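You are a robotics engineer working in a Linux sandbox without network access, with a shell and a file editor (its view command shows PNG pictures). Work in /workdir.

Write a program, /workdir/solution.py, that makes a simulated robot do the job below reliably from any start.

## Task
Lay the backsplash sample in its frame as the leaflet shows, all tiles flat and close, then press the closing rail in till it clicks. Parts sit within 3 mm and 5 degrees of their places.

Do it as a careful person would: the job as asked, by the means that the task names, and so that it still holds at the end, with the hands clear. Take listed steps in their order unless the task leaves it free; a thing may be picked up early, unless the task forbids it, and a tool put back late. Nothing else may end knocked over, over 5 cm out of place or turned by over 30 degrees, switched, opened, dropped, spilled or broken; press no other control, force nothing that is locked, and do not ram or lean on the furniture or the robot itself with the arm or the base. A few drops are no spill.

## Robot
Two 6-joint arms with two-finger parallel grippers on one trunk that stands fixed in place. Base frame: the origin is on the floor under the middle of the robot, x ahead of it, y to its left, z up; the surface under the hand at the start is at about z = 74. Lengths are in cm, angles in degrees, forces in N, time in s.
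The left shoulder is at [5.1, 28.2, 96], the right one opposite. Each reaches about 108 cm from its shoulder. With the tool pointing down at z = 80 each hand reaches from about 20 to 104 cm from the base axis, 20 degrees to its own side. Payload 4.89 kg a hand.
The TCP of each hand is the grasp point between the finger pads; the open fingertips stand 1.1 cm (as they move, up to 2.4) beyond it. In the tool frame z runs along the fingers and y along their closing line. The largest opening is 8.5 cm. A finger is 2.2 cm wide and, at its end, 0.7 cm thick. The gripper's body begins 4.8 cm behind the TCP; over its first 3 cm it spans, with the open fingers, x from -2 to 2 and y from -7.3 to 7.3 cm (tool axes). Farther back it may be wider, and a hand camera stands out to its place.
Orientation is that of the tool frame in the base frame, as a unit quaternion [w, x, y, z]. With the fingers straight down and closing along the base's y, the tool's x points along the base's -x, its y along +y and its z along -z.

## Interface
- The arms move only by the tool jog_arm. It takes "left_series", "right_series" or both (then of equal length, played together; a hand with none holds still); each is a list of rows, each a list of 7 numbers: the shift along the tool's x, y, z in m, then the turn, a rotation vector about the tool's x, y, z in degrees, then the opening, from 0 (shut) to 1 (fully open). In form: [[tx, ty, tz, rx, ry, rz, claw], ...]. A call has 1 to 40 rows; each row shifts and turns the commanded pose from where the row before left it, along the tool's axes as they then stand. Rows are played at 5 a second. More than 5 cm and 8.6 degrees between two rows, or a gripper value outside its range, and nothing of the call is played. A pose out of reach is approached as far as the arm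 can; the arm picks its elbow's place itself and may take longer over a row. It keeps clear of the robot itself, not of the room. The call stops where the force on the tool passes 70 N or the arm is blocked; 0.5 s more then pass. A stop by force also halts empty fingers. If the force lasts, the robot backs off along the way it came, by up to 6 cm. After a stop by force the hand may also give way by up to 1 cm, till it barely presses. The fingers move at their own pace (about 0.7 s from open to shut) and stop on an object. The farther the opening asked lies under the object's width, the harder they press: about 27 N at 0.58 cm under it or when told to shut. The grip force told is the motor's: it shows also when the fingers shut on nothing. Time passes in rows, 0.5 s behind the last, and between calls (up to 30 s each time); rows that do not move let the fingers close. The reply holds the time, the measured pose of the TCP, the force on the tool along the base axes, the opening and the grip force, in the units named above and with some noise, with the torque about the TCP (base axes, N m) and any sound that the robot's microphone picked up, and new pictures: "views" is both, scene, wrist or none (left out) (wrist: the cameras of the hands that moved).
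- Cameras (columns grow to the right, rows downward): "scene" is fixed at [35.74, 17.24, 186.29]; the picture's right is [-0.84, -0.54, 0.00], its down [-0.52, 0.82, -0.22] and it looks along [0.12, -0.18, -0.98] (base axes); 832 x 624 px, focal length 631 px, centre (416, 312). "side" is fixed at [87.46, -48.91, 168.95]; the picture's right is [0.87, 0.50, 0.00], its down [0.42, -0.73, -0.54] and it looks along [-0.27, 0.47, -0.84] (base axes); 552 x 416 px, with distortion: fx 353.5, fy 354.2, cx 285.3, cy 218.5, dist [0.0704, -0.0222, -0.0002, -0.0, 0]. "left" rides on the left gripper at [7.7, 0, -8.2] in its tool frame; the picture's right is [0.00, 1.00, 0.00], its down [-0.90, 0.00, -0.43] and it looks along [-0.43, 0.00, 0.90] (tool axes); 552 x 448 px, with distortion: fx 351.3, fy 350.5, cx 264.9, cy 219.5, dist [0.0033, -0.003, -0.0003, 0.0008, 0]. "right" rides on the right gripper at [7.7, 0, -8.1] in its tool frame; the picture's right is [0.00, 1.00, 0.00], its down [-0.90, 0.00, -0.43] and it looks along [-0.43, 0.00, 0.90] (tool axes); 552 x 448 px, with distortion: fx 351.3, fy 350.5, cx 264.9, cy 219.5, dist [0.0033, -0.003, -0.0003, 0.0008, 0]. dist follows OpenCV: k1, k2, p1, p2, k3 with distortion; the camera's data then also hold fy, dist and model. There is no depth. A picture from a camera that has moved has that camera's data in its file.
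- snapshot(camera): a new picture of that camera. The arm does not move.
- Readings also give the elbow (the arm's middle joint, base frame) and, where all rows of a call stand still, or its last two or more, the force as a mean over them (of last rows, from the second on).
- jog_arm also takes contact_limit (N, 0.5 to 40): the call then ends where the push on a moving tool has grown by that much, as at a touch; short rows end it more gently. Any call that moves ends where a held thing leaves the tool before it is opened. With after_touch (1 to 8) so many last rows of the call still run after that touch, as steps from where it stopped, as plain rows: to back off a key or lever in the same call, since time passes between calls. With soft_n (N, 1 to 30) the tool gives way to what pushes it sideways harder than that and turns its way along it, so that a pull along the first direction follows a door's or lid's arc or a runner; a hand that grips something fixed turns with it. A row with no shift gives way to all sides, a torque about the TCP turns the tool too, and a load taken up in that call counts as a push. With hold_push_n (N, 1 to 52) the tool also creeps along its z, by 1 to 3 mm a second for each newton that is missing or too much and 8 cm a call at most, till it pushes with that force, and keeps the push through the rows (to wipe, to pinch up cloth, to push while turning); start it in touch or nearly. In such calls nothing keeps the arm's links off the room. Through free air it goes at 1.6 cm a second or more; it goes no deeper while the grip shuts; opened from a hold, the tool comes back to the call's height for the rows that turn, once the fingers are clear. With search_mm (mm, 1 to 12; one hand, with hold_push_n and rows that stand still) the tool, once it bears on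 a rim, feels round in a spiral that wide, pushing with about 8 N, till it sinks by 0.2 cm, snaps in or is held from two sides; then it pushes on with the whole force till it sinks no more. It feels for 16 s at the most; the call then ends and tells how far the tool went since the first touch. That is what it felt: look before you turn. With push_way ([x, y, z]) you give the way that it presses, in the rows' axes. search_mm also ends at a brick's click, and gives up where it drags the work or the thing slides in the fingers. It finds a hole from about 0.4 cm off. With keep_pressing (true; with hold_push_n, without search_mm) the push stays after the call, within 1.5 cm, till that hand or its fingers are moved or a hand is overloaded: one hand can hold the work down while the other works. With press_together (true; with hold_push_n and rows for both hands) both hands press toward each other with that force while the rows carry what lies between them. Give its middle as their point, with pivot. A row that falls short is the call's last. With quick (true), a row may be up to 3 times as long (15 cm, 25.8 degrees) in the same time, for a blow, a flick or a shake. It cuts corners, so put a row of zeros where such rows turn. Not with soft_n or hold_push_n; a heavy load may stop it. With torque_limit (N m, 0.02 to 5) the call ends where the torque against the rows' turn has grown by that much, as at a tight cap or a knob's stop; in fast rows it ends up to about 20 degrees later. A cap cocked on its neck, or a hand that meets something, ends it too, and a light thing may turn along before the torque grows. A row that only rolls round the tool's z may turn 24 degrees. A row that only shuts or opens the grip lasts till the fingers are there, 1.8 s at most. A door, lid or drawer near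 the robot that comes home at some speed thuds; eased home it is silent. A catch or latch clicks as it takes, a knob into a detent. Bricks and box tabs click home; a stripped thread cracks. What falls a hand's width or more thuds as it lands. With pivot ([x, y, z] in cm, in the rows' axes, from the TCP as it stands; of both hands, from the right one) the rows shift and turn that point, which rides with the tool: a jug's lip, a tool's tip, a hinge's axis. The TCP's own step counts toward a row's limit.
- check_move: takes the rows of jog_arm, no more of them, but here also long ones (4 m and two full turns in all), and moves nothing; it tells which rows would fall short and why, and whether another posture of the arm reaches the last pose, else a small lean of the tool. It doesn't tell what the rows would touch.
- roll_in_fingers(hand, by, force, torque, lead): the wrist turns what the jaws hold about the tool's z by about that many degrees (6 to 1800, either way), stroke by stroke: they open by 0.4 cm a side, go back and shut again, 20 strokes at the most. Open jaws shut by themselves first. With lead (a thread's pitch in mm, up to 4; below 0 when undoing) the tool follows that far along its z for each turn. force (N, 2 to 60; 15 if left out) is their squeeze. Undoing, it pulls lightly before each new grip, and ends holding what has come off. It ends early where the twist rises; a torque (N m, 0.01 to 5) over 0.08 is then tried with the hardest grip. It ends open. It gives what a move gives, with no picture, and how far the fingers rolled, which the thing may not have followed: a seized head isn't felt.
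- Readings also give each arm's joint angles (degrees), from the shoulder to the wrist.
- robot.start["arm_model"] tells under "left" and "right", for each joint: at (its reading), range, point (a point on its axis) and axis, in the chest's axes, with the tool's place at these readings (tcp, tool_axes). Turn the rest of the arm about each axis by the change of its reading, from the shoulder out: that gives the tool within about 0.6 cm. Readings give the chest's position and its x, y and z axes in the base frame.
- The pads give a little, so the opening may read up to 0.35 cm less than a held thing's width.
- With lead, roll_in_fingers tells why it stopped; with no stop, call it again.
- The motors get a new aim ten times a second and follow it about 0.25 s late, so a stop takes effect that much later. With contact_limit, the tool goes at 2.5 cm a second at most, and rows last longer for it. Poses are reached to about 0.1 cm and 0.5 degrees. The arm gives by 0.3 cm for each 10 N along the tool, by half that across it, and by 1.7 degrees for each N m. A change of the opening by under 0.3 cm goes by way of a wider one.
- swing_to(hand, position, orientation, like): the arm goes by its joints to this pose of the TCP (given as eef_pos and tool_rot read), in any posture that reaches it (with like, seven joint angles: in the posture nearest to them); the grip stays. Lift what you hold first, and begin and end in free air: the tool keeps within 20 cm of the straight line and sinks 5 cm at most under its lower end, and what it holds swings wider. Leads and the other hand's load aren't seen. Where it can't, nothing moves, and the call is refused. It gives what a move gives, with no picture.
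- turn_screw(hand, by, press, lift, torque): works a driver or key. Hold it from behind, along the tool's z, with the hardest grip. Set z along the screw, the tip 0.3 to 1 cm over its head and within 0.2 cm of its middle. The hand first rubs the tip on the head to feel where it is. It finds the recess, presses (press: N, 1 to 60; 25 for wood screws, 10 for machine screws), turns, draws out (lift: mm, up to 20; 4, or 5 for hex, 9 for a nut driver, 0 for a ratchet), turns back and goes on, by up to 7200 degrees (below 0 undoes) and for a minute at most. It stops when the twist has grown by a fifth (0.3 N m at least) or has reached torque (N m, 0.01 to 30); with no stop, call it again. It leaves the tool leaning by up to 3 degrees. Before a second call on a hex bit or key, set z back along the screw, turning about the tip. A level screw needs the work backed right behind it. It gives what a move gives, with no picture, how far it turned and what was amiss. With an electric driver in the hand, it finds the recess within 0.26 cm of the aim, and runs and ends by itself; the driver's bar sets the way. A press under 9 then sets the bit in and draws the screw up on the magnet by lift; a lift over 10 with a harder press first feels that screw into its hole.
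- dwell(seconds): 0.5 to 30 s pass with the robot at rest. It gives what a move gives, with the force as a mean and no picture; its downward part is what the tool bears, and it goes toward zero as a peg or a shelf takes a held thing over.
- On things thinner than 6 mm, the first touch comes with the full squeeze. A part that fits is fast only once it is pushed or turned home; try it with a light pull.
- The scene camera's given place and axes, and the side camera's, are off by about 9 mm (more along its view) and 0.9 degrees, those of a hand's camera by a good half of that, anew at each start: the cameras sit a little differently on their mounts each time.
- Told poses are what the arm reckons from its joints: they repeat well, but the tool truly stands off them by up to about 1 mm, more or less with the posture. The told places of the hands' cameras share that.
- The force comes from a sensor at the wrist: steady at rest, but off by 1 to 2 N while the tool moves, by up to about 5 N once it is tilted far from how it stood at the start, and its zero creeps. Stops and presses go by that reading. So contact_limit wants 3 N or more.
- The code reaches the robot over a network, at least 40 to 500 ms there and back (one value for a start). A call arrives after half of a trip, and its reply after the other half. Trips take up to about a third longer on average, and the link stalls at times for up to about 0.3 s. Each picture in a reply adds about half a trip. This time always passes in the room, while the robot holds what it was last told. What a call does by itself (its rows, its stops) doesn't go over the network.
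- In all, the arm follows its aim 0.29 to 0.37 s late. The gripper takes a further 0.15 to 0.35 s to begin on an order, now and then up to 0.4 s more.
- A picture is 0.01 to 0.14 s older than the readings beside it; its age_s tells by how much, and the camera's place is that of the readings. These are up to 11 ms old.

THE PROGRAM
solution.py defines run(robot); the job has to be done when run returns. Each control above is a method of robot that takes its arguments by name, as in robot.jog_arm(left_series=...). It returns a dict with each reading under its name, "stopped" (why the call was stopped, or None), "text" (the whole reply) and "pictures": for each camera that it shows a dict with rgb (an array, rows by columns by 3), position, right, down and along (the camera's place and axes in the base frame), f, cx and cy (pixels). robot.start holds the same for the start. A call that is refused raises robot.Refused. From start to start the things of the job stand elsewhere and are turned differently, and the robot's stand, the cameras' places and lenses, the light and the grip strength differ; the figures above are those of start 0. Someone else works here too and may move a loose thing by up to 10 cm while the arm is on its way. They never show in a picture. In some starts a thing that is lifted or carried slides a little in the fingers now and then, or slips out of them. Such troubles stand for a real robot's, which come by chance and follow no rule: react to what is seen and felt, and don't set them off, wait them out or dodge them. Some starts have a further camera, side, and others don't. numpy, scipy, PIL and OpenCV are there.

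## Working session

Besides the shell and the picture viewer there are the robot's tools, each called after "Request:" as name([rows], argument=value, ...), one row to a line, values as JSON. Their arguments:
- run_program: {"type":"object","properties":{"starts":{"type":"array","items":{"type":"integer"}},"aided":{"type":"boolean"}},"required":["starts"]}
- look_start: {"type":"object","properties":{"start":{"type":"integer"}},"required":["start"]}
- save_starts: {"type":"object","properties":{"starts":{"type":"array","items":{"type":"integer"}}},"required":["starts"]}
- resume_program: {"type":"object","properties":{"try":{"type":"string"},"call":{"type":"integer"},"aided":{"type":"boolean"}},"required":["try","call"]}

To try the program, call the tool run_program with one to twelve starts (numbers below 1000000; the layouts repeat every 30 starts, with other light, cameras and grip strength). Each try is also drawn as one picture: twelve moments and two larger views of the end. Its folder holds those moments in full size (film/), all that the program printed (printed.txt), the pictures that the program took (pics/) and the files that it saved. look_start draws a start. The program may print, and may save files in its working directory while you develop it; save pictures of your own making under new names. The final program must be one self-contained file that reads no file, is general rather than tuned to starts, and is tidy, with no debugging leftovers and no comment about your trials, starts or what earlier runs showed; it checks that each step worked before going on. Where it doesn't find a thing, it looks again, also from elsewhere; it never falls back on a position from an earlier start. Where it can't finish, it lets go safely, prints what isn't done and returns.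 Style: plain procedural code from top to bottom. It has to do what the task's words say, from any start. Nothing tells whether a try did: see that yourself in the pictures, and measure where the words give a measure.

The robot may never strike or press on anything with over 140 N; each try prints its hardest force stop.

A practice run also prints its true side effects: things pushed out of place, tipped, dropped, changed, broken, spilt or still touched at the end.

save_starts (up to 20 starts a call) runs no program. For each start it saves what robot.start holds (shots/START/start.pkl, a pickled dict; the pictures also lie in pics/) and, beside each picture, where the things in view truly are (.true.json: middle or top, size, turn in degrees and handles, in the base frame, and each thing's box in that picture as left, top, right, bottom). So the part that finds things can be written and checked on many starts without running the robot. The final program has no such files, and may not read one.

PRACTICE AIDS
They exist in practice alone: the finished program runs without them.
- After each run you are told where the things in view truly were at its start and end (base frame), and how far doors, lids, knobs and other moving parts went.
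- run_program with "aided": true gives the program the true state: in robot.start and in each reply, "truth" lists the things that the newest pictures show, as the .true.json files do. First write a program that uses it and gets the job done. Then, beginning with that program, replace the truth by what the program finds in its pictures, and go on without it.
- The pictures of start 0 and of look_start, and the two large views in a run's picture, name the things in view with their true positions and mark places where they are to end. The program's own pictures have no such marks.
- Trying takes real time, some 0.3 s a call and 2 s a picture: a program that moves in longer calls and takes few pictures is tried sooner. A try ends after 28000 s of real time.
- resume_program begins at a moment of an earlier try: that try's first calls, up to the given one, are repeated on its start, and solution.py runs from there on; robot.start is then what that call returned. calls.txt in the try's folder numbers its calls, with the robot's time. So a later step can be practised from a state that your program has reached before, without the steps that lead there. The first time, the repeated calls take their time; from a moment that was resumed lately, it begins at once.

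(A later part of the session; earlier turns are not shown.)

```bash
cd /workdir && ls && cat build.sh && wc -l src/* && cat src/a_geometry.py
```

```text
build.sh
cal.pkl
cl.py
dev_tail.py
devlib.py
exp.py
feat.pkl
geo.py
leaf.py
main.py
ov.py
pics
rooms.pkl
runs
shots
show.py
solution.py
src
src_v1
start0
sv.py
t1.py
t10.py
t11.py
t12.py
t13.py
t14.py
t15.py
t16.py
t17.py
t18.py
t19.py
t2.py
t20.py
t21.py
t22.py
t23.py
t24.py
t25.py
t26.py
t27.py
t3.py
t4.py
t5.py
t6.py
t7.py
t8.py
t9.py
tr.py
truth.py
x1.py
x2.py
x22.npy
#!/bin/bash
# build.sh [final | experiment-file]
cd /workdir; cat src/[a-y]_*.py > main.py
if [ "$1" = final ]; then python3 strip.py; else cat main.py dev_tail.py $1 > solution.py; fi
  141 src/a_geometry.py
  367 src/b_vision.py
  172 src/c_arms.py
  287 src/d_finding.py
  178 src/e_picking.py
  167 src/f_laying.py
   44 src/g_run.py
 1356 total
"""Lay the backsplash sample in its frame and press the closing rail in.

Lengths are in cm, angles in degrees, forces in N. A pose is a 4x4 matrix. The frame's own axes are u (to the
right as the leaflet draws it) and v (toward the label). A part's own origin is the middle of its underside.
"""
from types import SimpleNamespace

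import cv2
import numpy as np
from scipy import ndimage
from scipy.optimize import linprog
from scipy.spatial.transform import Rotation

HANDS = ("left", "right")
TABLE = 74.0

# The frame: board, header, two side walls and label, each a box given by its low and its high corner.
FLOOR, WALL_TOP, FIELD = 1.38, 2.7, 10.03
FRAME = np.array([[(-12, -12.9, 0), (12, 12.9, FLOOR)],
                  [(-12, FIELD, FLOOR), (12, 12.9, WALL_TOP)],
                  [(-12, -FIELD, FLOOR), (-FIELD, FIELD, WALL_TOP)],
                  [(FIELD, -FIELD, FLOOR), (12, FIELD, WALL_TOP)],
                  [(-7.56, 10.68, FLOOR), (7.56, 12.36, WALL_TOP)]])

SIZE = {"stone": (9.98, 4.98, 1.2), "square": (4.98, 4.98, 1.2), "black": (12.98, 1.63, 1.2),
        "copper": (12.98, 1.63, 1.2), "amber": (6.98, 1.63, 1.2), "slate": (6.98, 1.63, 1.2),
        "pearl": (6.98, 1.63, 1.2), "rail": (24, 2.8, 1.6)}

# Weights on log red, green and blue that make a part stand out brighter than the blue table and its shadows.
LIGHT, WARM, DARK, BROWN = (1.2, 0, -0.2), (0.8, 0, -0.7), (0, 0, -1.0), (1.8, -1.5, 0)
TINT = {"stone": LIGHT, "square": LIGHT, "slate": LIGHT, "pearl": LIGHT,
        "amber": WARM, "copper": WARM, "rail": WARM, "black": DARK}

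# Each kind's log red over the table's, log red - green and log blue - red; and the edge score of a clear find.
COLOUR = {"stone": (0.66, 0.05, -0.2), "square": (0.7, 0.05, -0.2), "black": (-0.7, 0, 0.05),
          "copper": (0.2, 0.46, -0.72), "amber": (0.6, 0.24, -0.96), "slate": (0.4, -0.08, 0.15),
          "pearl": (0.86, -0.07, 0.12), "rail": (0.26, 0.16, -0.28)}
CLEAREST = {"stone": 0.9, "square": 0.9, "black": 0.7, "copper": 0.75, "amber": 0.85, "slate": 0.7, "pearl": 0.85,
            "rail": 0.5}
RAIL_FOOT = 1.6
HOLDER = np.array([(-5.5, -2.5, -RAIL_FOOT), (5.5, 2.5, 0)])

# The leaflet's rows from the label on, each from left to right.
PATTERN = (("stone", "stone"), ("black", "amber"), ("slate", "black"), ("copper", "pearl"),
           ("square", "stone", "square"), ("stone", "stone"))
JOINT = 0.015


# ---------------------------------------------------------------- poses

def make_pose(position=(0, 0, 0), turn=(0, 0, 0)):
    pose = np.eye(4)
    pose[:3, :3] = Rotation.from_rotvec(turn, degrees=True).as_matrix()
    pose[:3, 3] = position
    return pose


def flat_pose(x, y, z, yaw):
    return make_pose((x, y, z), (0, 0, yaw))


def moved(pose, step):
    """The pose after a shift (step[:3]) and a turn (step[3:]) along its own axes."""
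    return pose @ make_pose(step[:3], step[3:])


def shifted(pose, shift):
    """The pose after a shift along the base axes."""
    return make_pose(shift) @ pose


def step_between(a, b):
    local = np.linalg.inv(a) @ b
    return np.r_[local[:3, 3], Rotation.from_matrix(local[:3, :3]).as_rotvec(degrees=True)]


def apply(pose, points):
    return np.asarray(points, float) @ pose[:3, :3].T + pose[:3, 3]


def yaw_of(pose):
    return np.degrees(np.arctan2(-pose[0, 1], pose[1, 1]))


def wrap(angle, period=360):
    return (angle + period / 2) % period - period / 2


def tool_down(position, yaw, lean=0):
    """Fingers down. At yaw 0 the camera is on the robot's side; lean swings the fingertips away from it."""
    return flat_pose(*position, yaw) @ make_pose(turn=(0, 180 - lean, 0))


def tip_depth(opening):
    """How far the fingertips stand beyond the TCP."""
    return np.interp(opening, (0, 2.5, 3.85, 5.1, 5.9, 7.25, 8.5), (2.38, 2.37, 2.24, 2.04, 1.87, 1.52, 1.08))


def make_part(kind, pose, **more):
    return SimpleNamespace(kind=kind, size=SIZE[kind], pose=pose, **more)


def body_of(part):
    length, width, height = part.size
    return np.array([[(-length / 2, -width / 2, 0), (length / 2, width / 2, height)]])


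def corners(box):
    return np.array([(x, y, z) for x in box[:, 0] for y in box[:, 1] for z in box[:, 2]])


def distance_to(points, pose, box):
    """Level distance from points to a box's footprint; below zero inside it."""
    local = apply(np.linalg.inv(pose), points)[..., :2]
    out = np.maximum(box[0, :2] - local, local - box[1, :2])
    return np.linalg.norm(np.maximum(out, 0), axis=-1) + np.minimum(out.max(-1), 0)


def list_places():
    """Each part in laying order, with its pose in the frame and whether it closes a row."""
    places, v = [], FIELD
    for row in PATTERN:
        u, width = -FIELD, SIZE[row[0]][1]
        v -= JOINT + width
        for index, kind in enumerate(row):
            length, last = SIZE[kind][0], index == len(row) - 1
            middle = FIELD - length / 2 if last else u + length / 2
            places.append(make_part(kind, flat_pose(middle, v + width / 2, FLOOR, 0), last=last))
            u += length
    return places + [make_part("rail", flat_pose(0, -11.5, FLOOR, 0), last=False)]


PLACES = list_places()


def obstacles(job, but=None):
    """The frame and all known parts, as (boxes, pose)."""
    return ([(FRAME, job.frame)] + [(body_of(part), job.frame @ part.pose) for part in job.laid]
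            + [(body_of(part), part.pose) for part in job.loose if part is not but])
```

```bash
cd /workdir && cat src/b_vision.py
```

```text
# ---------------------------------------------------------------- pictures

def tool_pose(reading, hand):
    w, x, y, z = reading[hand + "_tool_rot"]
    return make_pose(reading[hand + "_eef_pos"], Rotation.from_quat((x, y, z, w)).as_rotvec(degrees=True))


def told_mount(reading, hand):
    picture = reading["pictures"][hand]
    axes = Rotation.from_matrix(np.array([picture[k] for k in ("right", "down", "along")]).T)
    return np.linalg.inv(tool_pose(reading, hand)) @ make_pose(picture["position"], axes.as_rotvec(degrees=True))


def make_view(reading, hand, mounts):
    """A hand camera's picture with all that is needed to measure in it. mounts is shared and refined later."""
    picture = reading["pictures"][hand]
    log = np.log(cv2.GaussianBlur(np.asarray(picture["rgb"], np.float32), (0, 0), 0.7) + 12)
    return {"hand": hand, "mounts": mounts, "tool": tool_pose(reading, hand), "opening": reading[hand + "_width"],
            "log": log, "focal": (picture["f"], picture.get("fy", picture["f"])),
            "centre": (picture["cx"], picture["cy"]), "dist": picture.get("dist", np.zeros(5))}


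def camera_of(view):
    return view["tool"] @ view["mounts"][view["hand"]]


def project(view, points, camera=None):
    camera = camera_of(view) if camera is None else camera
    local = (points - camera[:3, 3]) @ camera[:3, :3]
    ray = np.clip(local[..., :2] / np.maximum(local[..., 2:], 0.5), -2, 2)
    a, b = ray[..., 0], ray[..., 1]
    k1, k2, p1, p2, k3 = view["dist"]
    r = a * a + b * b
    gain = 1 + r * (k1 + r * (k2 + r * k3))
    bent = np.stack([a * gain + 2 * p1 * a * b + p2 * (r + 2 * a * a),
                     b * gain + 2 * p2 * a * b + p1 * (r + 2 * b * b)], -1)
    return bent * view["focal"] + view["centre"]


def sample(image, pixels):
    pixels = np.asarray(pixels, np.float32)
    sheet = pixels.reshape(-1, pixels.shape[-2], 2)
    return cv2.remap(image, sheet, None, cv2.INTER_LINEAR).reshape(pixels.shape[:-1] + image.shape[2:])


def unhidden(view, margin=5):
    """1 where the picture shows the scene, 0 on the hand's own fingers and along the border."""
    half, tip = view["opening"] / 2, tip_depth(view["opening"])
    mask = np.zeros(view["log"].shape[:2], np.float32)
    mask[4:-4, 4:-4] = 1
    for side in (-1, 1):
        for box in ([(-1.1, half, tip - 3.8), (1.1, half + 0.7, tip)],
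                    [(-0.8, half, tip - 3.5), (0.8, half + 1.4, tip - 0.7)],
                    [(-1.4, half, tip - 6.0), (1.4, half + 2.0, tip - 3.5)],
                    [(-1.4, half, tip - 6.5), (1.4, half + 4.5, tip - 4.0)]):
            outline = project(view, apply(view["tool"], corners(np.array(box)) * (1, side, 1)))
            outline = cv2.convexHull(np.round(outline).astype(np.int32))
            cv2.fillConvexPoly(mask, outline, 0)
            cv2.polylines(mask, [outline], True, 0, 2 * margin)
    return mask


# ---------------------------------------------------------------- fitting boxes to the edges in pictures

def make_shape(boxes, tint=None, tops=False, margin=5):
    """What to look for: the boxes' outline, or the rims of their tops; brighter in tint than their surroundings,
    or with any contrast; and no nearer to the fingers than margin px."""
    return SimpleNamespace(boxes=boxes, tint=tint, tops=tops, margin=margin)


FRAME_OUTLINE = make_shape(FRAME[:4], BROWN, margin=25)
FRAME_RIMS = make_shape(FRAME, tops=True, margin=8)


def blocked(eye, points, boxes):
    """Which points a box hides from the eye (all in the boxes' axes)."""
    way = points - eye + 1e-9
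    hits = (boxes[:, :, None] + np.array([0.02, -0.02])[:, None, None] - eye) / way
    enter, leave = hits.min(1).max(-1), hits.max(1).min(-1)
    return ((enter < leave) & (enter < 1) & (leave > 0)).any(0)


def outline_points(view, shape, pose, others=(), spacing=7):
    """Points on a shape's visible edges: their place, outward normal in the picture, and edge number."""
    eye = camera_of(view)[:3, 3]
    local_eye = apply(np.linalg.inv(pose), eye)
    points, alongs, outs, numbers = [], [], [], []
    for index, box in enumerate(shape.boxes):
        facing = np.array([local_eye < box[0], local_eye > box[1]])
        for axis in range(3):
            a, b = (axis + 1) % 3, (axis + 2) % 3
            for i, j in ((0, 0), (0, 1), (1, 0), (1, 1)):
                on_top = (a, i) == (2, 1) or (b, j) == (2, 1)
                if not (on_top if shape.tops else facing[i, a] != facing[j, b]):
                    continue
                ends = box.copy()
                ends[:, a], ends[:, b] = box[i, a], box[j, b]
                count = int(np.linalg.norm(np.diff(project(view, apply(pose, ends)), axis=0)) / spacing)
                share = (np.arange(1, count) / max(count, 1))[:, None]
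                points += list(ends[0] + share * (ends[1] - ends[0]))
                alongs += [np.eye(3)[axis]] * len(share)
                out = np.eye(3)[a] * (2 * i - 1) + np.eye(3)[b] * (2 * j - 1)
                outs += [out * (1, 1, not shape.tops)] * len(share)
                numbers += [12 * index + 4 * axis + 2 * i + j] * len(share)
    if not points:
        return np.zeros((0, 3)), np.zeros((0, 2)), np.zeros(0, int)
    points, numbers = np.array(points), np.array(numbers)
    world = apply(pose, points)
    pixels = project(view, world)
    along = project(view, apply(pose, points + 0.01 * np.array(alongs))) - pixels
    out = project(view, apply(pose, points + 0.01 * np.array(outs))) - pixels
    normals = along[:, ::-1] * (1, -1) / (np.linalg.norm(along, axis=1, keepdims=True) + 1e-12)
    normals *= np.sign((normals * out).sum(1, keepdims=True))
    seen = (sample(unhidden(view, shape.margin), pixels) > 0.99) & ~blocked(local_eye, points, shape.boxes)
    for other_boxes, other_pose in others:
        into = np.linalg.inv(other_pose)
        seen &= ~blocked(apply(into, eye), apply(into, world), other_boxes)
    return points[seen], normals[seen], numbers[seen]


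def edge_profiles(view, pixels, normals, reach, tint):
    """Edge strength from -reach to reach px along each normal, in steps of half a pixel."""
    across = np.arange(-2 * reach - 2, 2 * reach + 3) / 2
    spots = pixels[:, None] + across[:, None] * normals[:, None]
    along = normals[:, None, ::-1] * (1, -1)
    colours = np.mean([sample(view["log"], spots + k * along) for k in range(-3, 4)], 0)
    fall = (colours[:, :-4] - colours[:, 4:]) / 2
    strength = np.linalg.norm(fall, axis=2) / 1.5 if tint is None else np.maximum(fall @ tint, 0)
    return strength * sample(unhidden(view, 1), spots[:, 2:-2])


def nearest_edges(profiles, reach):
    """The offset of the best edge in each profile, and its strength (0 where there is none)."""
    offsets = np.arange(-2 * reach + 1, 2 * reach) / 2
    before, here, after = profiles[:, :-2], profiles[:, 1:-1], profiles[:, 2:]
    peaks = here * ((here >= before) & (here > after) & (here > 0.02))
    best = np.arange(len(here)), np.argmax(peaks * np.exp(-(offsets / reach) ** 2), 1)
    bend = np.minimum(before[best] - 2 * here[best] + after[best], -1e-6)
    return offsets[best[1]] + np.clip((before[best] - after[best]) / bend / 4, -0.25, 0.25), peaks[best]


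def search_pose(views, shape, pose, steps, others=()):
    """Of the poses that the given steps lead to, the one whose outline lies on the most edges."""
    score = np.zeros(len(steps))
    for view in views:
        points, normals, _ = outline_points(view, shape, pose, others, spacing=10)
        if not len(points):
            continue
        pixels = project(view, apply(pose, points))
        rates = [((project(view, apply(moved(pose, 0.01 * e), points)) - pixels) * normals).sum(1) * 100
                 for e in np.eye(6)]
        offsets = steps @ np.array(rates)
        reach = int(np.abs(offsets).max()) + 2
        profiles = edge_profiles(view, pixels, normals, reach, shape.tint)
        profiles = ndimage.gaussian_filter1d(profiles / (profiles + 0.08), 2, axis=1)
        score += profiles[np.arange(len(points)), np.round(2 * (offsets + reach)).astype(int)].sum(1)
    return moved(pose, steps[np.argmax(score)])


def step_grid(*spans):
    """All steps on a grid; each span is (axis, limit, pitch)."""
    values = [np.zeros(1)] * 6
    for axis, limit, pitch in spans:
        values[axis] = np.arange(-round(limit / pitch), round(limit / pitch) + 1) * pitch
    return np.stack(np.meshgrid(*values), -1).reshape(-1, 6)


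def solve(marks, pose, slack, step, scale):
    """The step of the pose (first six) and of the camera mount (last six) that lays points on their marks."""
    def misfit(x):
        there = moved(pose, x[:6])
        return np.concatenate([((project(view, apply(there, points), moved(camera_of(view), x[6:])) - found)
                                * normals).sum(1) for view, points, found, normals, _ in marks])

    free = np.flatnonzero(slack)
    weight = np.concatenate([mark[4] for mark in marks])
    step = step.copy()
    for _ in range(4):
        error = misfit(step)
        rates = np.array([(misfit(step + 1e-3 * np.eye(12)[k]) - error) * 1e3 for k in free])
        weighted = rates * weight / (1 + (error / scale) ** 2)
        prior = 1 / slack[free] ** 2
        step[free] -= np.linalg.solve(weighted @ rates.T + np.diag(prior), weighted @ error + prior * step[free])
    return step, misfit(step)


def fit_pose(views, shape, pose, slack, reaches=(5, 3, 2, 2), others=()):
    """Refine a pose on the pictures' edges. slack tells how far each of its six axes may be off; with six more
    values the camera's mount is refined too. Returns the pose and, for each edge, how much of it was found."""
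    slack = np.r_[slack, np.zeros(12 - len(slack))]
    step, support = np.zeros(12), {}
    for reach in reaches:
        now = moved(pose, step[:6])
        marks, numbers = [], []
        for view in views:
            points, normals, number = outline_points(view, shape, now, others)
            if len(points):
                pixels = project(view, apply(now, points))
                profiles = edge_profiles(view, pixels, normals, reach + 1, shape.tint)
                offsets, strength = nearest_edges(profiles, reach + 1)
                marks.append((view, points, pixels + offsets[:, None] * normals, normals, strength / (strength + 0.06)))
                numbers.append(number)
        if not marks:
            return pose, {}
        step, error = solve(marks, pose, slack, step, max(0.6, reach / 4))
        if slack[6:].any():
            mounts, hand = views[0]["mounts"], views[0]["hand"]
            mounts[hand], step[6:] = moved(mounts[hand], step[6:]), 0
        good = (np.abs(error) < 1.3) & (np.concatenate([mark[4] for mark in marks]) > 0.3)
        numbers = np.concatenate(numbers)
        support = {k: (good[numbers == k].sum(), (numbers == k).sum()) for k in np.unique(numbers)}
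    return moved(pose, step[:6]), support


def share_found(support):
    found, sought = np.sum([(0, 0), *support.values()], 0)
    return found / max(sought, 4)


def found_both_ways(support, least):
    """The share found of the edges along x, or of those along y if that is less. Under least points don't count."""
    counts = [np.sum([(0, 0)] + [count for edge, count in support.items() if edge % 12 // 4 == axis], 0)
              for axis in (0, 1)]
    return min([found / sought for found, sought in counts if sought >= least], default=1.0)


# ---------------------------------------------------------------- finding things on the table

def table_grid(low, high, pitch):
    return np.stack(np.meshgrid(np.arange(low[0], high[0], pitch), np.arange(low[1], high[1], pitch),
                                indexing="ij"), -1)


def from_above(view, grid, z, margin=5):
    """The picture laid onto the level plane at height z, and how much each cell of it can be trusted."""
    points = np.concatenate([grid, np.full(grid.shape[:2] + (1,), z)], -1)
    pixels = project(view, points)
    ray = camera_of(view)[:3, 3] - points
    sharpness = (ray[..., 2] / (ray ** 2).sum(-1) * 46) ** 2 * (ray[..., 2] > 0.5 * np.linalg.norm(ray, axis=-1))
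    return sample(view["log"], pixels), ((sample(unhidden(view, margin), pixels) > 0.99) * sharpness).astype("f")


def frame_guesses(views, grid):
    """Likely poses of the frame: where its U of brown walls matches best, in each quarter turn."""
    pitch = grid[1, 0, 0] - grid[0, 0, 0]
    total, trust = 0, 1e-3
    for view in views:
        colours, weight = from_above(view, grid, TABLE + WALL_TOP, 25)
        total, trust = total + weight * np.clip(colours[..., 0] - colours[..., 1], -0.2, 0.35), trust + weight
    redness = total / trust
    seen = (trust > 0.01).astype("f")
    around = cv2.GaussianBlur(redness * seen, (0, 0), 3 / pitch) / (cv2.GaussianBlur(seen, (0, 0), 3 / pitch) + 1e-3)
    redness = (np.clip(redness - around, -0.12, 0.12) * seen).astype("f")
    patch = table_grid((-20, -20), (20.01, 20.01), pitch)
    patch = np.concatenate([patch, np.zeros(patch.shape[:2] + (1,))], -1)
    found = []
    for yaw in range(0, 360, 4):
        gap = np.min([distance_to(patch, flat_pose(0, 0, 0, yaw), box) for box in FRAME[1:4]], 0)
        wall, beside = gap < 0.1, (gap > 0.6) & (gap < 2.5)
        match = cv2.filter2D(redness, -1, (wall / wall.sum() - beside / beside.sum()).astype("f"),
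                             borderType=cv2.BORDER_CONSTANT)
        found.append((match.max(), yaw, grid[np.unravel_index(match.argmax(), match.shape)]))
    guesses = []
    for match, yaw, place in sorted(found, key=lambda item: -item[0]):
        if all(abs(wrap(yaw - yaw_of(pose))) > 45 for pose in guesses):
            guesses.append(flat_pose(*place, TABLE, yaw))
    return guesses[:4]


def fit_frame_roughly(view, pose, others=()):
    """The frame in one picture from a camera whose mount may still be off."""
    steps = step_grid((0, 2.4, 0.15), (1, 2.4, 0.15), (2, 1.0, 0.5), (5, 4, 1))
    pose = search_pose([view], FRAME_OUTLINE, pose, steps, others)
    return fit_pose([view], FRAME_OUTLINE, pose, (1, 1, 1, 0.5, 0.5, 2), (8, 6, 4, 3), others)


def label_contrast(view, pose):
    """How much whiter the header is in its middle than at its ends, as a list that is empty where it is hidden."""
    blues = []
    for spots in (np.linspace(-5, 5, 15), np.outer((-1, 1), (9.8, 10.3, 10.8, 11.3)).ravel()):
        pixels = project(view, apply(pose, [(u, 11.5, WALL_TOP) for u in spots]))
        blues.append(sample(view["log"], pixels)[sample(unhidden(view, 15), pixels) > 0.99, 2])
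    return [np.percentile(blues[0], 70) - np.median(blues[1])] if min(map(len, blues)) > 2 else []


def frame_evidence(views, pose):
    """How many of the frame's edges the pictures show, weighted by how plainly the label is at the header."""
    edges, contrasts = 0, []
    for view in views:
        seen, support = fit_frame_roughly(view, pose)
        edges += sum(good for good, _ in support.values())
        contrasts += label_contrast(view, seen)
    return edges * (1 + np.clip(np.median(contrasts or [0]), 0, 0.7))


def calibrate(views, far_views, pose):
    """Refine a hand camera's mount from pictures of the frame taken with the hand turned different ways."""
    marks = []
    points = np.vstack([corners(box) for box in FRAME[:2]])
    for view in views:
        seen, support = fit_frame_roughly(view, pose)
        for normal in np.eye(2):
            marks.append((view, points, project(view, apply(seen, points)), np.tile(normal, (len(points), 1)),
                          np.full(len(points), share_found(support) ** 4)))
    slack = np.array([2, 2, 0, 0, 0, 3, 0.6, 0.6, 0.6, 0.4, 0.4, 0.4])
    step, _ = solve(marks, pose, slack, np.zeros(12), 10)
    mounts, hand = views[0]["mounts"], views[0]["hand"]
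    mounts[hand] = moved(mounts[hand], step[6:])
    pose, _ = fit_pose(views, FRAME_OUTLINE, moved(pose, step[:6]), slack, (8, 5, 4, 3))
    return fit_pose(views + far_views, FRAME_RIMS, pose, slack / 2, (4, 3, 2, 2))


def edge_maps(views, grid, heights):
    """For each picture: the colour gradients at a part's foot and at its top, their trust, and the way to the eye."""
    pitch = grid[1, 0, 0] - grid[0, 0, 0]
    maps = []
    for view in views:
        (foot, weight), (top, top_weight) = (from_above(view, grid, z) for z in heights)
        weight = cv2.erode(np.minimum(weight, top_weight), np.ones((5, 5)))
        slopes = [np.stack(np.gradient(cv2.GaussianBlur(colours, (0, 0), 0.18 / pitch), pitch, axis=(0, 1)), -1)
                  for colours in (foot, top)]
        maps.append((slopes[0], slopes[1], weight, (camera_of(view)[:2, 3] - grid).astype("f")))
    return maps


def outline_guesses(views, grid, kinds, foot, count=12, any_contrast=False):
    """For each kind, the places where four edges of its size and contrast close a rectangle: (score, pose)."""
    pitch = grid[1, 0, 0] - grid[0, 0, 0]
    maps = edge_maps(views, grid, (foot, foot + SIZE[kinds[0]][2]))
    trust = sum(weight for _, _, weight, _ in maps) + 0.02
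    tints = sorted({TINT[kind] for kind in kinds})
    maps = [[np.einsum("xyck,tc->xytk", slope, np.float32(tints)) * (weight / trust)[..., None, None]
             for slope in (low, high)] + [eye] for low, high, weight, eye in maps]
    side = int(np.hypot(*grid.shape[:2])) + 2
    best = {kind: np.zeros(grid.shape[:2] + (2,), "f") for kind in kinds}
    for yaw in range(0, 180, 3):
        turn = cv2.getRotationMatrix2D(((grid.shape[1] - 1) / 2, (grid.shape[0] - 1) / 2), -yaw, 1)
        turn[:, 2] += (side - grid.shape[1]) / 2, (side - grid.shape[0]) / 2
        falls = []
        for angle in np.radians(yaw + np.array([0, 90, 180, 270])):
            normal = np.float32([np.cos(angle), np.sin(angle)])
            slope = sum(np.where((eye @ normal > 0)[..., None, None], low, high) for low, high, eye in maps)
            fall = -(slope[..., 0] * normal[0] + slope[..., 1] * normal[1])
            falls.append(cv2.warpAffine(np.tanh(fall / 0.7), turn, (side, side)).reshape(side, side, -1))
        for kind in kinds:
            length, width = np.array(SIZE[kind][:2]) / pitch
            sides = []
            for k, fall in enumerate(falls):
                span, away = (width, length / 2) if k % 2 == 0 else (length, width / 2)
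                box = (int(span * 0.85) | 1, 1)[::1 if k % 2 == 0 else -1]
                shift = np.float32([(1, 0, away * (0, 1, 0, -1)[k]), (0, 1, away * (1, 0, -1, 0)[k])])
                edge = cv2.blur(fall[..., tints.index(TINT[kind])], box)
                sides.append(cv2.warpAffine(np.abs(edge) if any_contrast else edge, shift, (side, side),
                                            flags=cv2.INTER_LINEAR | cv2.WARP_INVERSE_MAP))
            score = cv2.warpAffine(0.6 * np.mean(sides, 0) + 0.4 * np.min(sides, 0), turn, grid.shape[1::-1],
                                   flags=cv2.INTER_LINEAR | cv2.WARP_INVERSE_MAP)
            better = score > best[kind][..., 0]
            best[kind][better] = np.stack([score[better], np.full(better.sum(), yaw)], -1)
    guesses = {}
    for kind, table in best.items():
        peaks = (table[..., 0] == ndimage.maximum_filter(table[..., 0], int(2.5 / pitch))) & (table[..., 0] > 0.2)
        order = np.argsort(-table[peaks][:, 0])[:count]
        guesses[kind] = [(score, flat_pose(*place, foot, yaw))
                         for (score, yaw), place in zip(table[peaks][order], grid[peaks][order])]
    return guesses
```

```bash
cd /workdir && cat src/c_arms.py src/d_finding.py
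```

```text
# ---------------------------------------------------------------- moving the arms

ARM_BASE, ARM_OFFSET, WRIST_LINK, HAND_LENGTH = (6, 42, 96), 13.4, 10.0, 24.2
ARM_NEAREST, ARM_FARTHEST, ROLL_LIMIT = 15, 80.6, 170
FULL_OPENING = 8.5
MAP_LOW, MAP_HIGH = (24, -70), (110, 70)

# Balls round the fingers, the gripper and its camera (tool axes), then the radii of these and of the wrist's three.
HAND_BALLS = np.array([(0, 2, 0), (0, -2, 0), (0, 4.5, -6), (0, -4.5, -6), (8, 0, -9.5), (0, 0, -11), (0, 0, -17)])
RADII = np.array([1.5, 1.5, 2.8, 2.8, 3.0, 4.5, 4.5, 5.0, 5.0, 7.7])


class Slipped(Exception):
    """The part in work has left the fingers, or is not where it was put. Its argument is where to look for it."""


def side_of(hand):
    return 1 if hand == "left" else -1


def posture(hand, pose):
    """For a tool pose: the arm's stretch and azimuth, the roll of its wrist, and the balls round hand and wrist."""
    side = side_of(hand)
    wrist = pose[:3, 3] - HAND_LENGTH * pose[:3, 2]
    reach = wrist - np.multiply(ARM_BASE, (1, side, 1))
    azimuth = np.arctan2(reach[1], reach[0]) + side * np.arcsin(min(ARM_OFFSET / np.hypot(*reach[:2]), 1))
    outward = side * np.array([-np.sin(azimuth), np.cos(azimuth), 0])
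    link = side * np.cross(pose[:3, 2], outward)
    link /= np.linalg.norm(link)
    joint = wrist - WRIST_LINK * link
    return SimpleNamespace(stretch=np.linalg.norm(reach + ARM_OFFSET * outward - WRIST_LINK * link),
                           azimuth=np.degrees(azimuth),
                           roll=np.degrees(np.arctan2(-link @ pose[:3, 1], -link @ pose[:3, 0])),
                           balls=np.vstack([apply(pose, HAND_BALLS), wrist, joint, joint + 12.7 * outward]))


def reachable(hand, *poses):
    arms = [posture(hand, pose) for pose in poses]
    return all(ARM_NEAREST < arm.stretch < ARM_FARTHEST and abs(arm.roll) < ROLL_LIMIT for arm in arms)


def crowding(job, hand, poses):
    """A cost for how near hand and wrist come, at the worst of these poses, to things that stand round the work."""
    if job.room is None:
        return 0.0
    balls = np.array([posture(hand, pose).balls for pose in poses]) - (*MAP_LOW, TABLE)
    room = ndimage.map_coordinates(job.room, np.moveaxis(balls, -1, 0), order=1, mode="nearest") - RADII
    return float(12 * (np.clip(2 - room, 0, 12) ** 2).sum(1).max())


def line(hand, start, goal, pace):
    """Poses on the straight way to goal, a row apart, turning the way round that the wrist allows."""
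    first, last = posture(hand, start), posture(hand, goal)
    turn = wrap(yaw_of(goal) - yaw_of(start))
    turn += 360 * round((last.azimuth + last.roll - first.azimuth - first.roll - turn) / 360)
    tilt = step_between(flat_pose(0, 0, 0, turn) @ start, goal)[3:]
    way = goal[:3, 3] - start[:3, 3]
    count = int(max(np.linalg.norm(way) / pace, (abs(turn) + np.linalg.norm(tilt)) / 8)) + 1
    poses = []
    for share in np.arange(1, count + 1) / count:
        poses.append(flat_pose(0, 0, 0, share * turn) @ start @ make_pose(turn=share * tilt))
        poses[-1][:3, 3] = start[:3, 3] + share * way
    return poses


def where(job, hand):
    return tool_pose(job.reading, hand)


def play(job, hand, poses, opening=None, **options):
    """Lead a hand through poses, one row each. Returns why it was stopped, or None."""
    holding = job.held and job.held.hand == hand
    if opening is not None and not holding:
        job.claw[hand] = float(np.clip(opening / FULL_OPENING, 0, 1))
    for first in range(0, len(poses), 40):
        part = [job.aim[hand]] + poses[first:first + 40]
        rows = [(step_between(a, b) / (100, 100, 100, 1, 1, 1)).tolist() + [job.claw[hand]]
                for a, b in zip(part, part[1:])]
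        job.reading = job.robot.jog_arm(**{hand + "_series": rows}, views="none", **options)
        stopped, here, way = job.reading["stopped"], where(job, hand), (part[-1] - part[0])[:3, 3]
        job.sounds += [text for text in job.reading["text"].splitlines() if text.startswith("heard")]
        job.aim[hand] = part[-1]
        if stopped and "row's line" in stopped:
            job.aim[hand] = shifted(part[-1], way * ((here - part[-1])[:3, 3] @ way) / max(way @ way, 1e-9))
        elif stopped or "hold_push_n" in options:
            job.aim[hand] = here
        elif np.linalg.norm((here - part[-1])[:3, 3]) > 0.6:
            job.aim[hand], stopped = here, "fell short"
        if holding and job.reading[hand + "_width"] < job.held.size[1] - 0.4:
            last_pose, job.held = here @ job.held.pose, None
            raise Slipped(last_pose)
        if stopped:
            return stopped
    return None


def move(job, hand, goal, pace=2.0, opening=None):
    return play(job, hand, line(hand, job.aim[hand], goal, pace), opening)


def feel(job, hand, goal, limit=4.0, pace=0.15):
    """Go to goal but stop at a touch."""
    return play(job, hand, line(hand, job.aim[hand], goal, pace), contact_limit=limit)


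def set_fingers(job, hand, opening):
    play(job, hand, [job.aim[hand]] * 4, opening)


def rise(job, hand, height, pace=1.5):
    return move(job, hand, shifted(job.aim[hand], (0, 0, height)), pace)


def back_off(job, hand, distance, pace=1.5):
    """Draw the hand back along its fingers."""
    return move(job, hand, moved(job.aim[hand], (0, 0, -distance, 0, 0, 0)), pace)


def look(job, hand):
    """Let the hand settle and take its picture. The aim, which drifts on long ways, is tied to the reading again."""
    job.reading = job.robot.jog_arm(**{hand + "_series": [[0] * 6 + [job.claw[hand]]]}, views="wrist")
    job.aim[hand] = moved(job.aim[hand], step_between(job.aim[hand], where(job, hand)) * np.repeat((0.8, 0.25), 3))
    return make_view(job.reading, hand, job.mounts)


def travel(job, hand, goal, opening=None, pace=4.0):
    """Go to goal through free air: straight if that is clear, else by the least crowded detour."""
    start = job.aim[hand]
    best = line(hand, start, goal, pace)
    if crowding(job, hand, best) > crowding(job, hand, [start, goal]) + 5:
        detours = [[shifted(end, (0, 0, max(start[2, 3], goal[2, 3], TABLE + height) - end[2, 3]))
                    for end in (start, goal)] for height in (0, 16, 24, 34)]
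        detours += [[shifted(end, (x - end[0, 3], y - end[1, 3], 0))] for end in (start, goal)
                    for x in (40, 52, 64, 76, 88) for y in np.linspace(start[1, 3], goal[1, 3], 3)]
        ways = [best] + [sum((line(hand, a, b, pace) for a, b in zip([start] + vias, vias + [goal])), [])
                         for vias in detours if reachable(hand, *vias)]
        best = min(ways, key=lambda way: crowding(job, hand, way) + len(way))
    note("travel", hand, goal[:3, 3], len(best), crowding(job, hand, best), quiet=crowding(job, hand, best) < 20)
    stopped = play(job, hand, best, opening)
    if stopped:
        print("The", hand, "hand was stopped on its way:", stopped)
    return stopped


def take_turn(job, hand):
    """Get the other hand out of the way."""
    job.hand = hand
    park(job, HANDS[hand == "left"])


def park(job, hand):
    goal = tool_down((38, 38 * side_of(hand), TABLE + 40), 0)
    if np.linalg.norm(goal - job.aim[hand]) > 1:
        travel(job, hand, goal, FULL_OPENING)


def look_at(job, hand, point, distance, yaw=None, slant=0.25):
    """A picture of point from about that far, with the hand at about that yaw as far as reach and room allow.
    slant is the tangent of the angle between the line of sight and the fingers."""
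    yaw = yaw_of(job.aim[hand]) if yaw is None else yaw
    options = []
    for turn in range(-180, 180, 30):
        for lean in (0, 15, -15, 30):
            tool = tool_down((0, 0, 0), yaw + turn, lean)
            tool = shifted(tool, point - apply(tool, (7.7 - slant * distance, 0, distance - 8.2)))
            if reachable(hand, tool):
                options.append((crowding(job, hand, [tool]) + abs(lean) + abs(turn) / 3, tool))
    if options:
        travel(job, hand, min(options, key=lambda option: option[0])[1], FULL_OPENING)
    return look(job, hand)


# ---------------------------------------------------------------- looking round

# Where the left hand looks from (x, y, height over the table, lean); the right hand mirrors it.
LOW_SPOTS = ((46, 20, 38, -12), (74, 20, 38, 0), (66, 40, 38, -8))
HIGH_SPOTS = ((70, 38, 50, -12), (62, 31, 50, -12), (62, 40, 50, -12), (50, 32, 50, -12))
OTHER_SPOTS = ((42, 36, 32, -12), (50, 6, 32, -12), (64, 26, 34, -5), (80, 8, 36, 0), (82, 34, 36, 0))
TALLEST = 30
GREYS = ("slate", "pearl")


def survey(job, spots):
    """Pictures of the whole table from high up, by each hand on its side."""
    views = []
    for hand in HANDS:
        take_turn(job, hand)
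        for x, y, height, lean in spots:
            travel(job, hand, tool_down((x, y * side_of(hand), TABLE + height), 0, lean), FULL_OPENING)
            views.append(look(job, hand))
    return views


def find_frame(views):
    guesses = frame_guesses(views, table_grid(MAP_LOW, MAP_HIGH, 0.5))
    return max(guesses, key=lambda pose: frame_evidence(views, pose))


def calibrate_hand(job, hand, far_views):
    """Measure the frame and the hand camera's mount together. False if the frame's edges were not all there."""
    take_turn(job, hand)
    views = []
    for yaw, height, back in ((0, 26, 4), (90, 17, 1), (0, 17, 6), (-90, 17, 1)):
        goal = tool_down(job.frame[:3, 3] + (0, 0, height), yaw * side_of(hand))
        travel(job, hand, moved(goal, (back, 0, 0, 0, 0, 0)), FULL_OPENING)
        views.append(look(job, hand))
    mount = job.mounts[hand]
    pose, support = calibrate(views, [view for view in far_views if view["hand"] == hand], job.frame)
    note("calibrated", hand, step_between(job.frame, pose)[[0, 1, 5]], step_between(mount, job.mounts[hand]), share_found(support), frame=pose)
    if share_found(support) < 0.65:
        job.mounts[hand] = mount
        return False
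    job.frame = pose
    return True


def blueness(colours, seen):
    """Blue over red, as a share of the table's; and log red over the table's."""
    red, blue = colours[..., 0], colours[..., 2] - colours[..., 0]
    table = seen & (blue >= np.percentile(blue[seen], 75))
    return blue / max(np.median(blue[table]), 0.2), red - np.median(red[table])


def bare_table(views, grid):
    """For each cell, the share of the pictures that show it as bare table: blue, or grey where a shadow falls."""
    bare, count = np.zeros(grid.shape[:2]), np.zeros(grid.shape[:2])
    for view in views:
        colours, weight = from_above(view, grid, TABLE)
        if weight.any():
            blue, red = blueness(colours, weight > 0)
            bare += ndimage.binary_opening((weight > 0) & (((red < 0.2) & (blue > -0.15)) | (blue > 0.5)))
            count += weight > 0
    return bare / np.maximum(count, 1)


def surface_heights(view, partners, step=3):
    """For every third pixel, the greatest height at which it matches pictures taken from nearby (999: unknown)."""
    camera, mask = camera_of(view), unhidden(view)[::step, ::step] > 0.99
    rows, columns = np.mgrid[:view["log"].shape[0]:step, :view["log"].shape[1]:step]
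    rays = np.dstack([(np.dstack([columns, rows]) - view["centre"]) / view["focal"], np.ones(rows.shape)])
    rays = rays @ camera[:3, :3].T
    pictures = [np.where(unhidden(other)[..., None] > 0, cv2.GaussianBlur(other["log"], (0, 0), 1.5), np.nan)
                for other in [view] + partners]
    heights, costs = np.arange(TABLE, TABLE + TALLEST, 0.6), []
    for z in heights:
        points = camera[:3, 3] + rays * (z - camera[2, 3]) / rays[..., 2:]
        gaps = [sample(log, project(other, points)) - pictures[0][::step, ::step]
                for other, log in zip(partners, pictures[1:])]
        if z == TABLE:
            gains = [np.nanmedian(gap, (0, 1)) for gap in gaps]
        gaps = [cv2.blur(np.fmin(np.abs(gap - gain).max(-1), 0.3), (3, 3)) for gap, gain in zip(gaps, gains)]
        costs.append(np.sort(gaps, 0)[:2].mean(0))
    least = np.min(costs, 0)
    top = np.where(np.array(costs) < 1.3 * least + 0.005, heights[:, None, None], 0).max(0)
    top = ndimage.maximum_filter(np.where(least < 0.06, top, 999), 3)
    blue, red = blueness(view["log"][::step, ::step], mask)
    table = ndimage.binary_opening(mask & (blue > 0.45) & (red < 0.35), np.ones((3, 3)))
    return np.where(table, TABLE, top).astype("f")


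def map_room(job, views):
    """Carve away the space that the pictures see through; keep, for each cubic cm, the distance to what is left.
    Beyond the table a wall may stand."""
    grid = table_grid(MAP_LOW, MAP_HIGH, 1.0)
    cells = np.dstack([grid, np.full(grid.shape[:2], TABLE)])
    surfaces = []
    for view in views:
        partners = sorted((other for other in views if other["hand"] == view["hand"] and other is not view),
                          key=lambda other: np.linalg.norm(camera_of(other) - camera_of(view)))
        surfaces.append(surface_heights(view, partners[:4]))
    heights = np.full(grid.shape[:2], TALLEST)
    for z in range(TALLEST - 1, -1, -1):
        for view, surface in zip(views, surfaces):
            pixels = (project(view, cells + (0, 0, z + 0.5)) / 3).astype("f")
            heights[cv2.remap(surface, pixels, None, cv2.INTER_NEAREST, borderValue=999) < TABLE + z + 0.5] = z
    bare = ndimage.binary_opening(bare_table(views, grid) > 0.5, iterations=2)
    heights[bare] = 0
    heights[distance_to(cells, job.frame, FRAME[0]) < 2] = 0
    table = np.zeros(grid.shape[:2], np.uint8)
    cv2.fillConvexPoly(table, cv2.convexHull(np.argwhere(bare)[:, ::-1].astype(np.int32)), 1)
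    heights[table == 0] = 99
    heights[(grid[..., 0] < 45) & (np.abs(grid[..., 1]) < 57)] = 0
    solid = np.arange(2 * TALLEST) < np.where(heights > 5, heights, 0)[..., None]
    job.room = ndimage.distance_transform_edt(~solid) - ndimage.distance_transform_edt(solid)
    note("room", heights=heights)


def ring_round(kind, pose):
    x, y = SIZE[kind][0] / 2, SIZE[kind][1] / 2
    return apply(pose, [(a * x, b * (y + 1.8), 0) for a in np.linspace(-1, 1, 8) for b in (-1, 1)]
                 + [(a * (x + 1.8), b * y, 0) for a in (-1, 1) for b in (-1, 0, 1)])


def colour_of(views, kind, pose):
    """A part's red brightness over its surroundings, its hue (red - green, blue - red), and how blotchy it is."""
    length, width, height = SIZE[kind]
    along, across = np.linspace(-1, 1, 9), np.linspace(-1, 1, 3)
    top = apply(pose, [(x * (length / 2 - 0.6), y * (width / 2 - 0.5), height) for x in along for y in across])
    found = []
    for view in views:
        mask, inside, around = unhidden(view), project(view, top), project(view, ring_round(kind, pose))
        inside, around = (pixels[sample(mask, pixels) > 0.99] for pixels in (inside, around))
        if len(inside) > 15 and len(around) > 8:
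            colours = sample(view["log"], inside)
            red, green, blue = np.median(colours, 0)
            found.append((red - np.median(sample(view["log"], around)[:, 0]), red - green, blue - red,
                          colours[:, 0].std()))
    return np.median(found, 0) if found else np.full(4, 9.0)


def colour_misfit(kind, colour):
    off = np.abs(colour - (*COLOUR[kind], 0)) - (0.12, 0.07, 0.15, 0.12)
    return np.maximum(off, 0) @ (0.7, 2.0, 1.2, 1.0)


def find_parts(job, views, wanted, lenient=False):
    """Where the wanted kinds of parts lie on the table, as far as the pictures show them. The lenient search also
    takes parts whose colour and surroundings are changed by a patch of light."""
    grid = table_grid(MAP_LOW, MAP_HIGH, 0.25)
    bare = (bare_table(views, table_grid(MAP_LOW, MAP_HIGH, 1.0)) > 0.4).astype("f")
    guesses = {}
    for kinds, foot in ((set(wanted) - {"rail"}, TABLE), (set(wanted) & {"rail"}, TABLE + RAIL_FOOT)):
        if kinds:
            guesses.update(outline_guesses(views, grid, sorted(kinds), foot))
    rated = []
    for kind in guesses:
        for score, pose in guesses[kind]:
            colour = colour_of(views, kind, pose)
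            around = ndimage.map_coordinates(bare, (ring_round(kind, pose)[:, :2] - MAP_LOW).T, order=0).mean()
            doubt = colour_misfit(kind, colour) + 0.8 * max(0.7 - around, 0)
            score = score / CLEAREST[kind] - (0.3 * min(doubt, 1.5) - 0.1 if lenient else doubt)
            if score > 0.5 and misses_at(job, pose) < 2 and headroom(job, pose) > -1:
                rated.append(make_part(kind, pose, score=score, brightness=colour[0], flat=True))
    parts = []
    for part in sorted(rated, key=lambda part: -part.score):
        spine = apply(part.pose, [(x * part.size[0], 0, 0) for x in (-0.3, 0, 0.3)])
        taken = [(FRAME, job.frame)] + [(body_of(other), other.pose) for other in parts]
        alike = GREYS if part.kind in GREYS else (part.kind,)
        missing = sum(kind in alike for kind in wanted) > sum(other.kind in alike for other in parts)
        if missing and all(distance_to(spine, pose, boxes[0]).min() > 0.3 for boxes, pose in taken):
            parts.append(part)
    greys = sorted((part for part in parts if part.kind in GREYS), key=lambda part: part.brightness)
    if len(greys) == 2:
        greys[0].kind, greys[1].kind = GREYS
    note("parts", *["%s(%.0f,%.0f)%.2f" % (p.kind, *p.pose[:2, 3], p.score) for p in parts], rated=rated, parts=parts, views=[v.get('call') for v in views], frame=job.frame)
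    return parts


def misses_at(job, pose):
    """How often a close look has found no part here."""
    return sum(np.linalg.norm((pose - missed)[:2, 3]) < 1.5 for missed in job.missed)


def headroom(job, pose):
    """How far the nearest mapped thing is from the space just over a part."""
    return ndimage.map_coordinates(job.room, (apply(pose, [(0, 0, 8)]) - (*MAP_LOW, TABLE)).T, order=1)[0]


def follow_frame(job, views, others):
    """Refit the frame in close pictures. False if it is no longer near where it was."""
    pose = job.frame
    for _ in range(2):
        pose, support = fit_pose(views, FRAME_RIMS, pose, (0.1, 0.1, 0, 0, 0, 0.5), (4, 3, 2), others)
        note("frame", step_between(job.frame, pose)[[0, 1, 5]], found_both_ways(support, 20), support=support, view=views[0], fits=[(FRAME_RIMS, pose)], others=others, before=job.frame)
        if found_both_ways(support, 20) > 0.55:
            job.frame = pose
            return True
        pose = search_pose(views, FRAME_RIMS, job.frame, step_grid((0, 1, 0.07), (1, 1, 0.07), (5, 3, 0.5)), others)
    return False


def locate_frame(job, views):
    """Find the frame in a survey and measure it from close by with each hand."""
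    job.frame = find_frame(views)
    note("found", job.frame[:2, 3], yaw_of(job.frame), frame=job.frame, views=[v.get('call') for v in views])
    return all(calibrate_hand(job, hand, views) for hand in HANDS[::-1])


def take_stock(job, views, lenient=False):
    job.loose = find_parts(job, views, [place.kind for place in PLACES[len(job.laid):]], lenient)


def all_known(job):
    return len(job.loose) + len(job.laid) >= len(PLACES)


def look_again(job):
    """Survey the table anew, and from other spots too if a part is still missing."""
    views = survey(job, LOW_SPOTS)
    if not follow_frame(job, views, obstacles(job)[1:]):
        locate_frame(job, views)
    take_stock(job, views)
    if not all_known(job):
        views += survey(job, OTHER_SPOTS)
        take_stock(job, views)
    if not all_known(job):
        take_stock(job, views, lenient=True)


def settle(part, things):
    """The pose in which a tile at this spot comes to rest on the table and on the things under it."""
    level = flat_pose(*part.pose[:2, 3], 0, yaw_of(part.pose))
    x, y = (np.linspace(0.25 - size / 2, size / 2 - 0.25, int(3 * size)) for size in part.size[:2])
    spots = np.array([(a, b, 1) for a in x for b in y])
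    ground = np.max([np.where(distance_to(apply(level, spots), pose, box) < 0, pose[2, 3] + box[1, 2], TABLE)
                     for boxes, pose in things for box in boxes], 0)
    slope_x, slope_y, height = linprog((0, 0, 1), -spots, -ground, bounds=(None, None)).x
    return level @ make_pose((0, 0, height), np.degrees(np.arctan((slope_y, -slope_x, 0))))


def fit_fallen(views, kind, point, things):
    """Parts of this kind that may lie near a point, tilted, on their side or on other things, each with a score."""
    length, width, height = SIZE[kind]
    grid = table_grid(point[:2] - 12 - length / 2, point[:2] + 12 + length / 2, 0.25)
    guesses = []
    for foot in (0, 0.7, FLOOR, 2.0, WALL_TOP):
        guesses += outline_guesses(views, grid, [kind], TABLE + foot, 8, any_contrast=True)[kind]
    guesses = [pose for _, pose in sorted(guesses, key=lambda guess: -guess[0])
               if settle(make_part(kind, pose), things)[2, 3] < pose[2, 3] + 0.8]
    if kind == "rail":
        ways, slack = [(SIZE[kind], roll) for roll in (0, 30, -30)], (0.5, 0.5, 0.5, 3, 8, 4)
    else:
        ways, slack = [(SIZE[kind], 0)] + [((length, height, width), 0)] * (width < 2), (0.5, 0.5, 0, 0, 0, 4)
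    parts = []
    for guess in guesses[:12]:
        for size, roll in ways:
            part = SimpleNamespace(kind=kind, size=size, pose=moved(guess, (0, 0, 0, roll, 0, 0)))
            for reaches in ((8, 6), (4, 3), (3, 2)):
                part.pose = part.pose if kind == "rail" else settle(part, things)
                part.pose, support = fit_pose(views, make_shape(body_of(part)), part.pose, slack, reaches, things)
            colour = np.r_[COLOUR[kind][0], colour_of(views, kind, part.pose)[1:]]
            part.score = (share_found(support) + found_both_ways(support, 3) - colour_misfit(kind, colour)) / 2
            part.flat = kind != "rail" and part.pose[2, 2] > 0.9999
            parts.append(part)
    note("fit fallen", *["%s%s %.2f" % (p.pose[:3, 3].round(1), p.size[1], p.score) for p in sorted(parts, key=lambda p: -p.score)[:3]], parts=parts)
    return parts


def find_fallen(job, kind, last_pose):
    """Look from three sides for a part near where it was last. False if it is not there."""
    point = np.r_[last_pose[:2, 3], TABLE + FLOOR]
    rise(job, job.hand, max(TABLE + 12 - job.aim[job.hand][2, 3], 0))
    views = [look_at(job, job.hand, point, 31, yaw, 0.3) for yaw in (-120, 0, 120)]
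    follow_frame(job, views, obstacles(job)[1:])
    note("fallen", kind, last_pose[:3, 3], fallen=(kind, last_pose, [v['call'] for v in views], obstacles(job), job.frame))
    parts = [part for part in fit_fallen(views, kind, point, obstacles(job))
             if part.score > 0.6 and misses_at(job, part.pose) < 2 and headroom(job, part.pose) > -1]
    job.loose += sorted(parts, key=lambda part: part.score)[-1:]
    return bool(parts)


def recover(job, kind, last_pose):
    """Find a part again: near where it was last, else anywhere on the table, else in the frame."""
    if not find_fallen(job, kind, last_pose):
        look_again(job)
        if not all_known(job):
            find_fallen(job, kind, job.frame)
```

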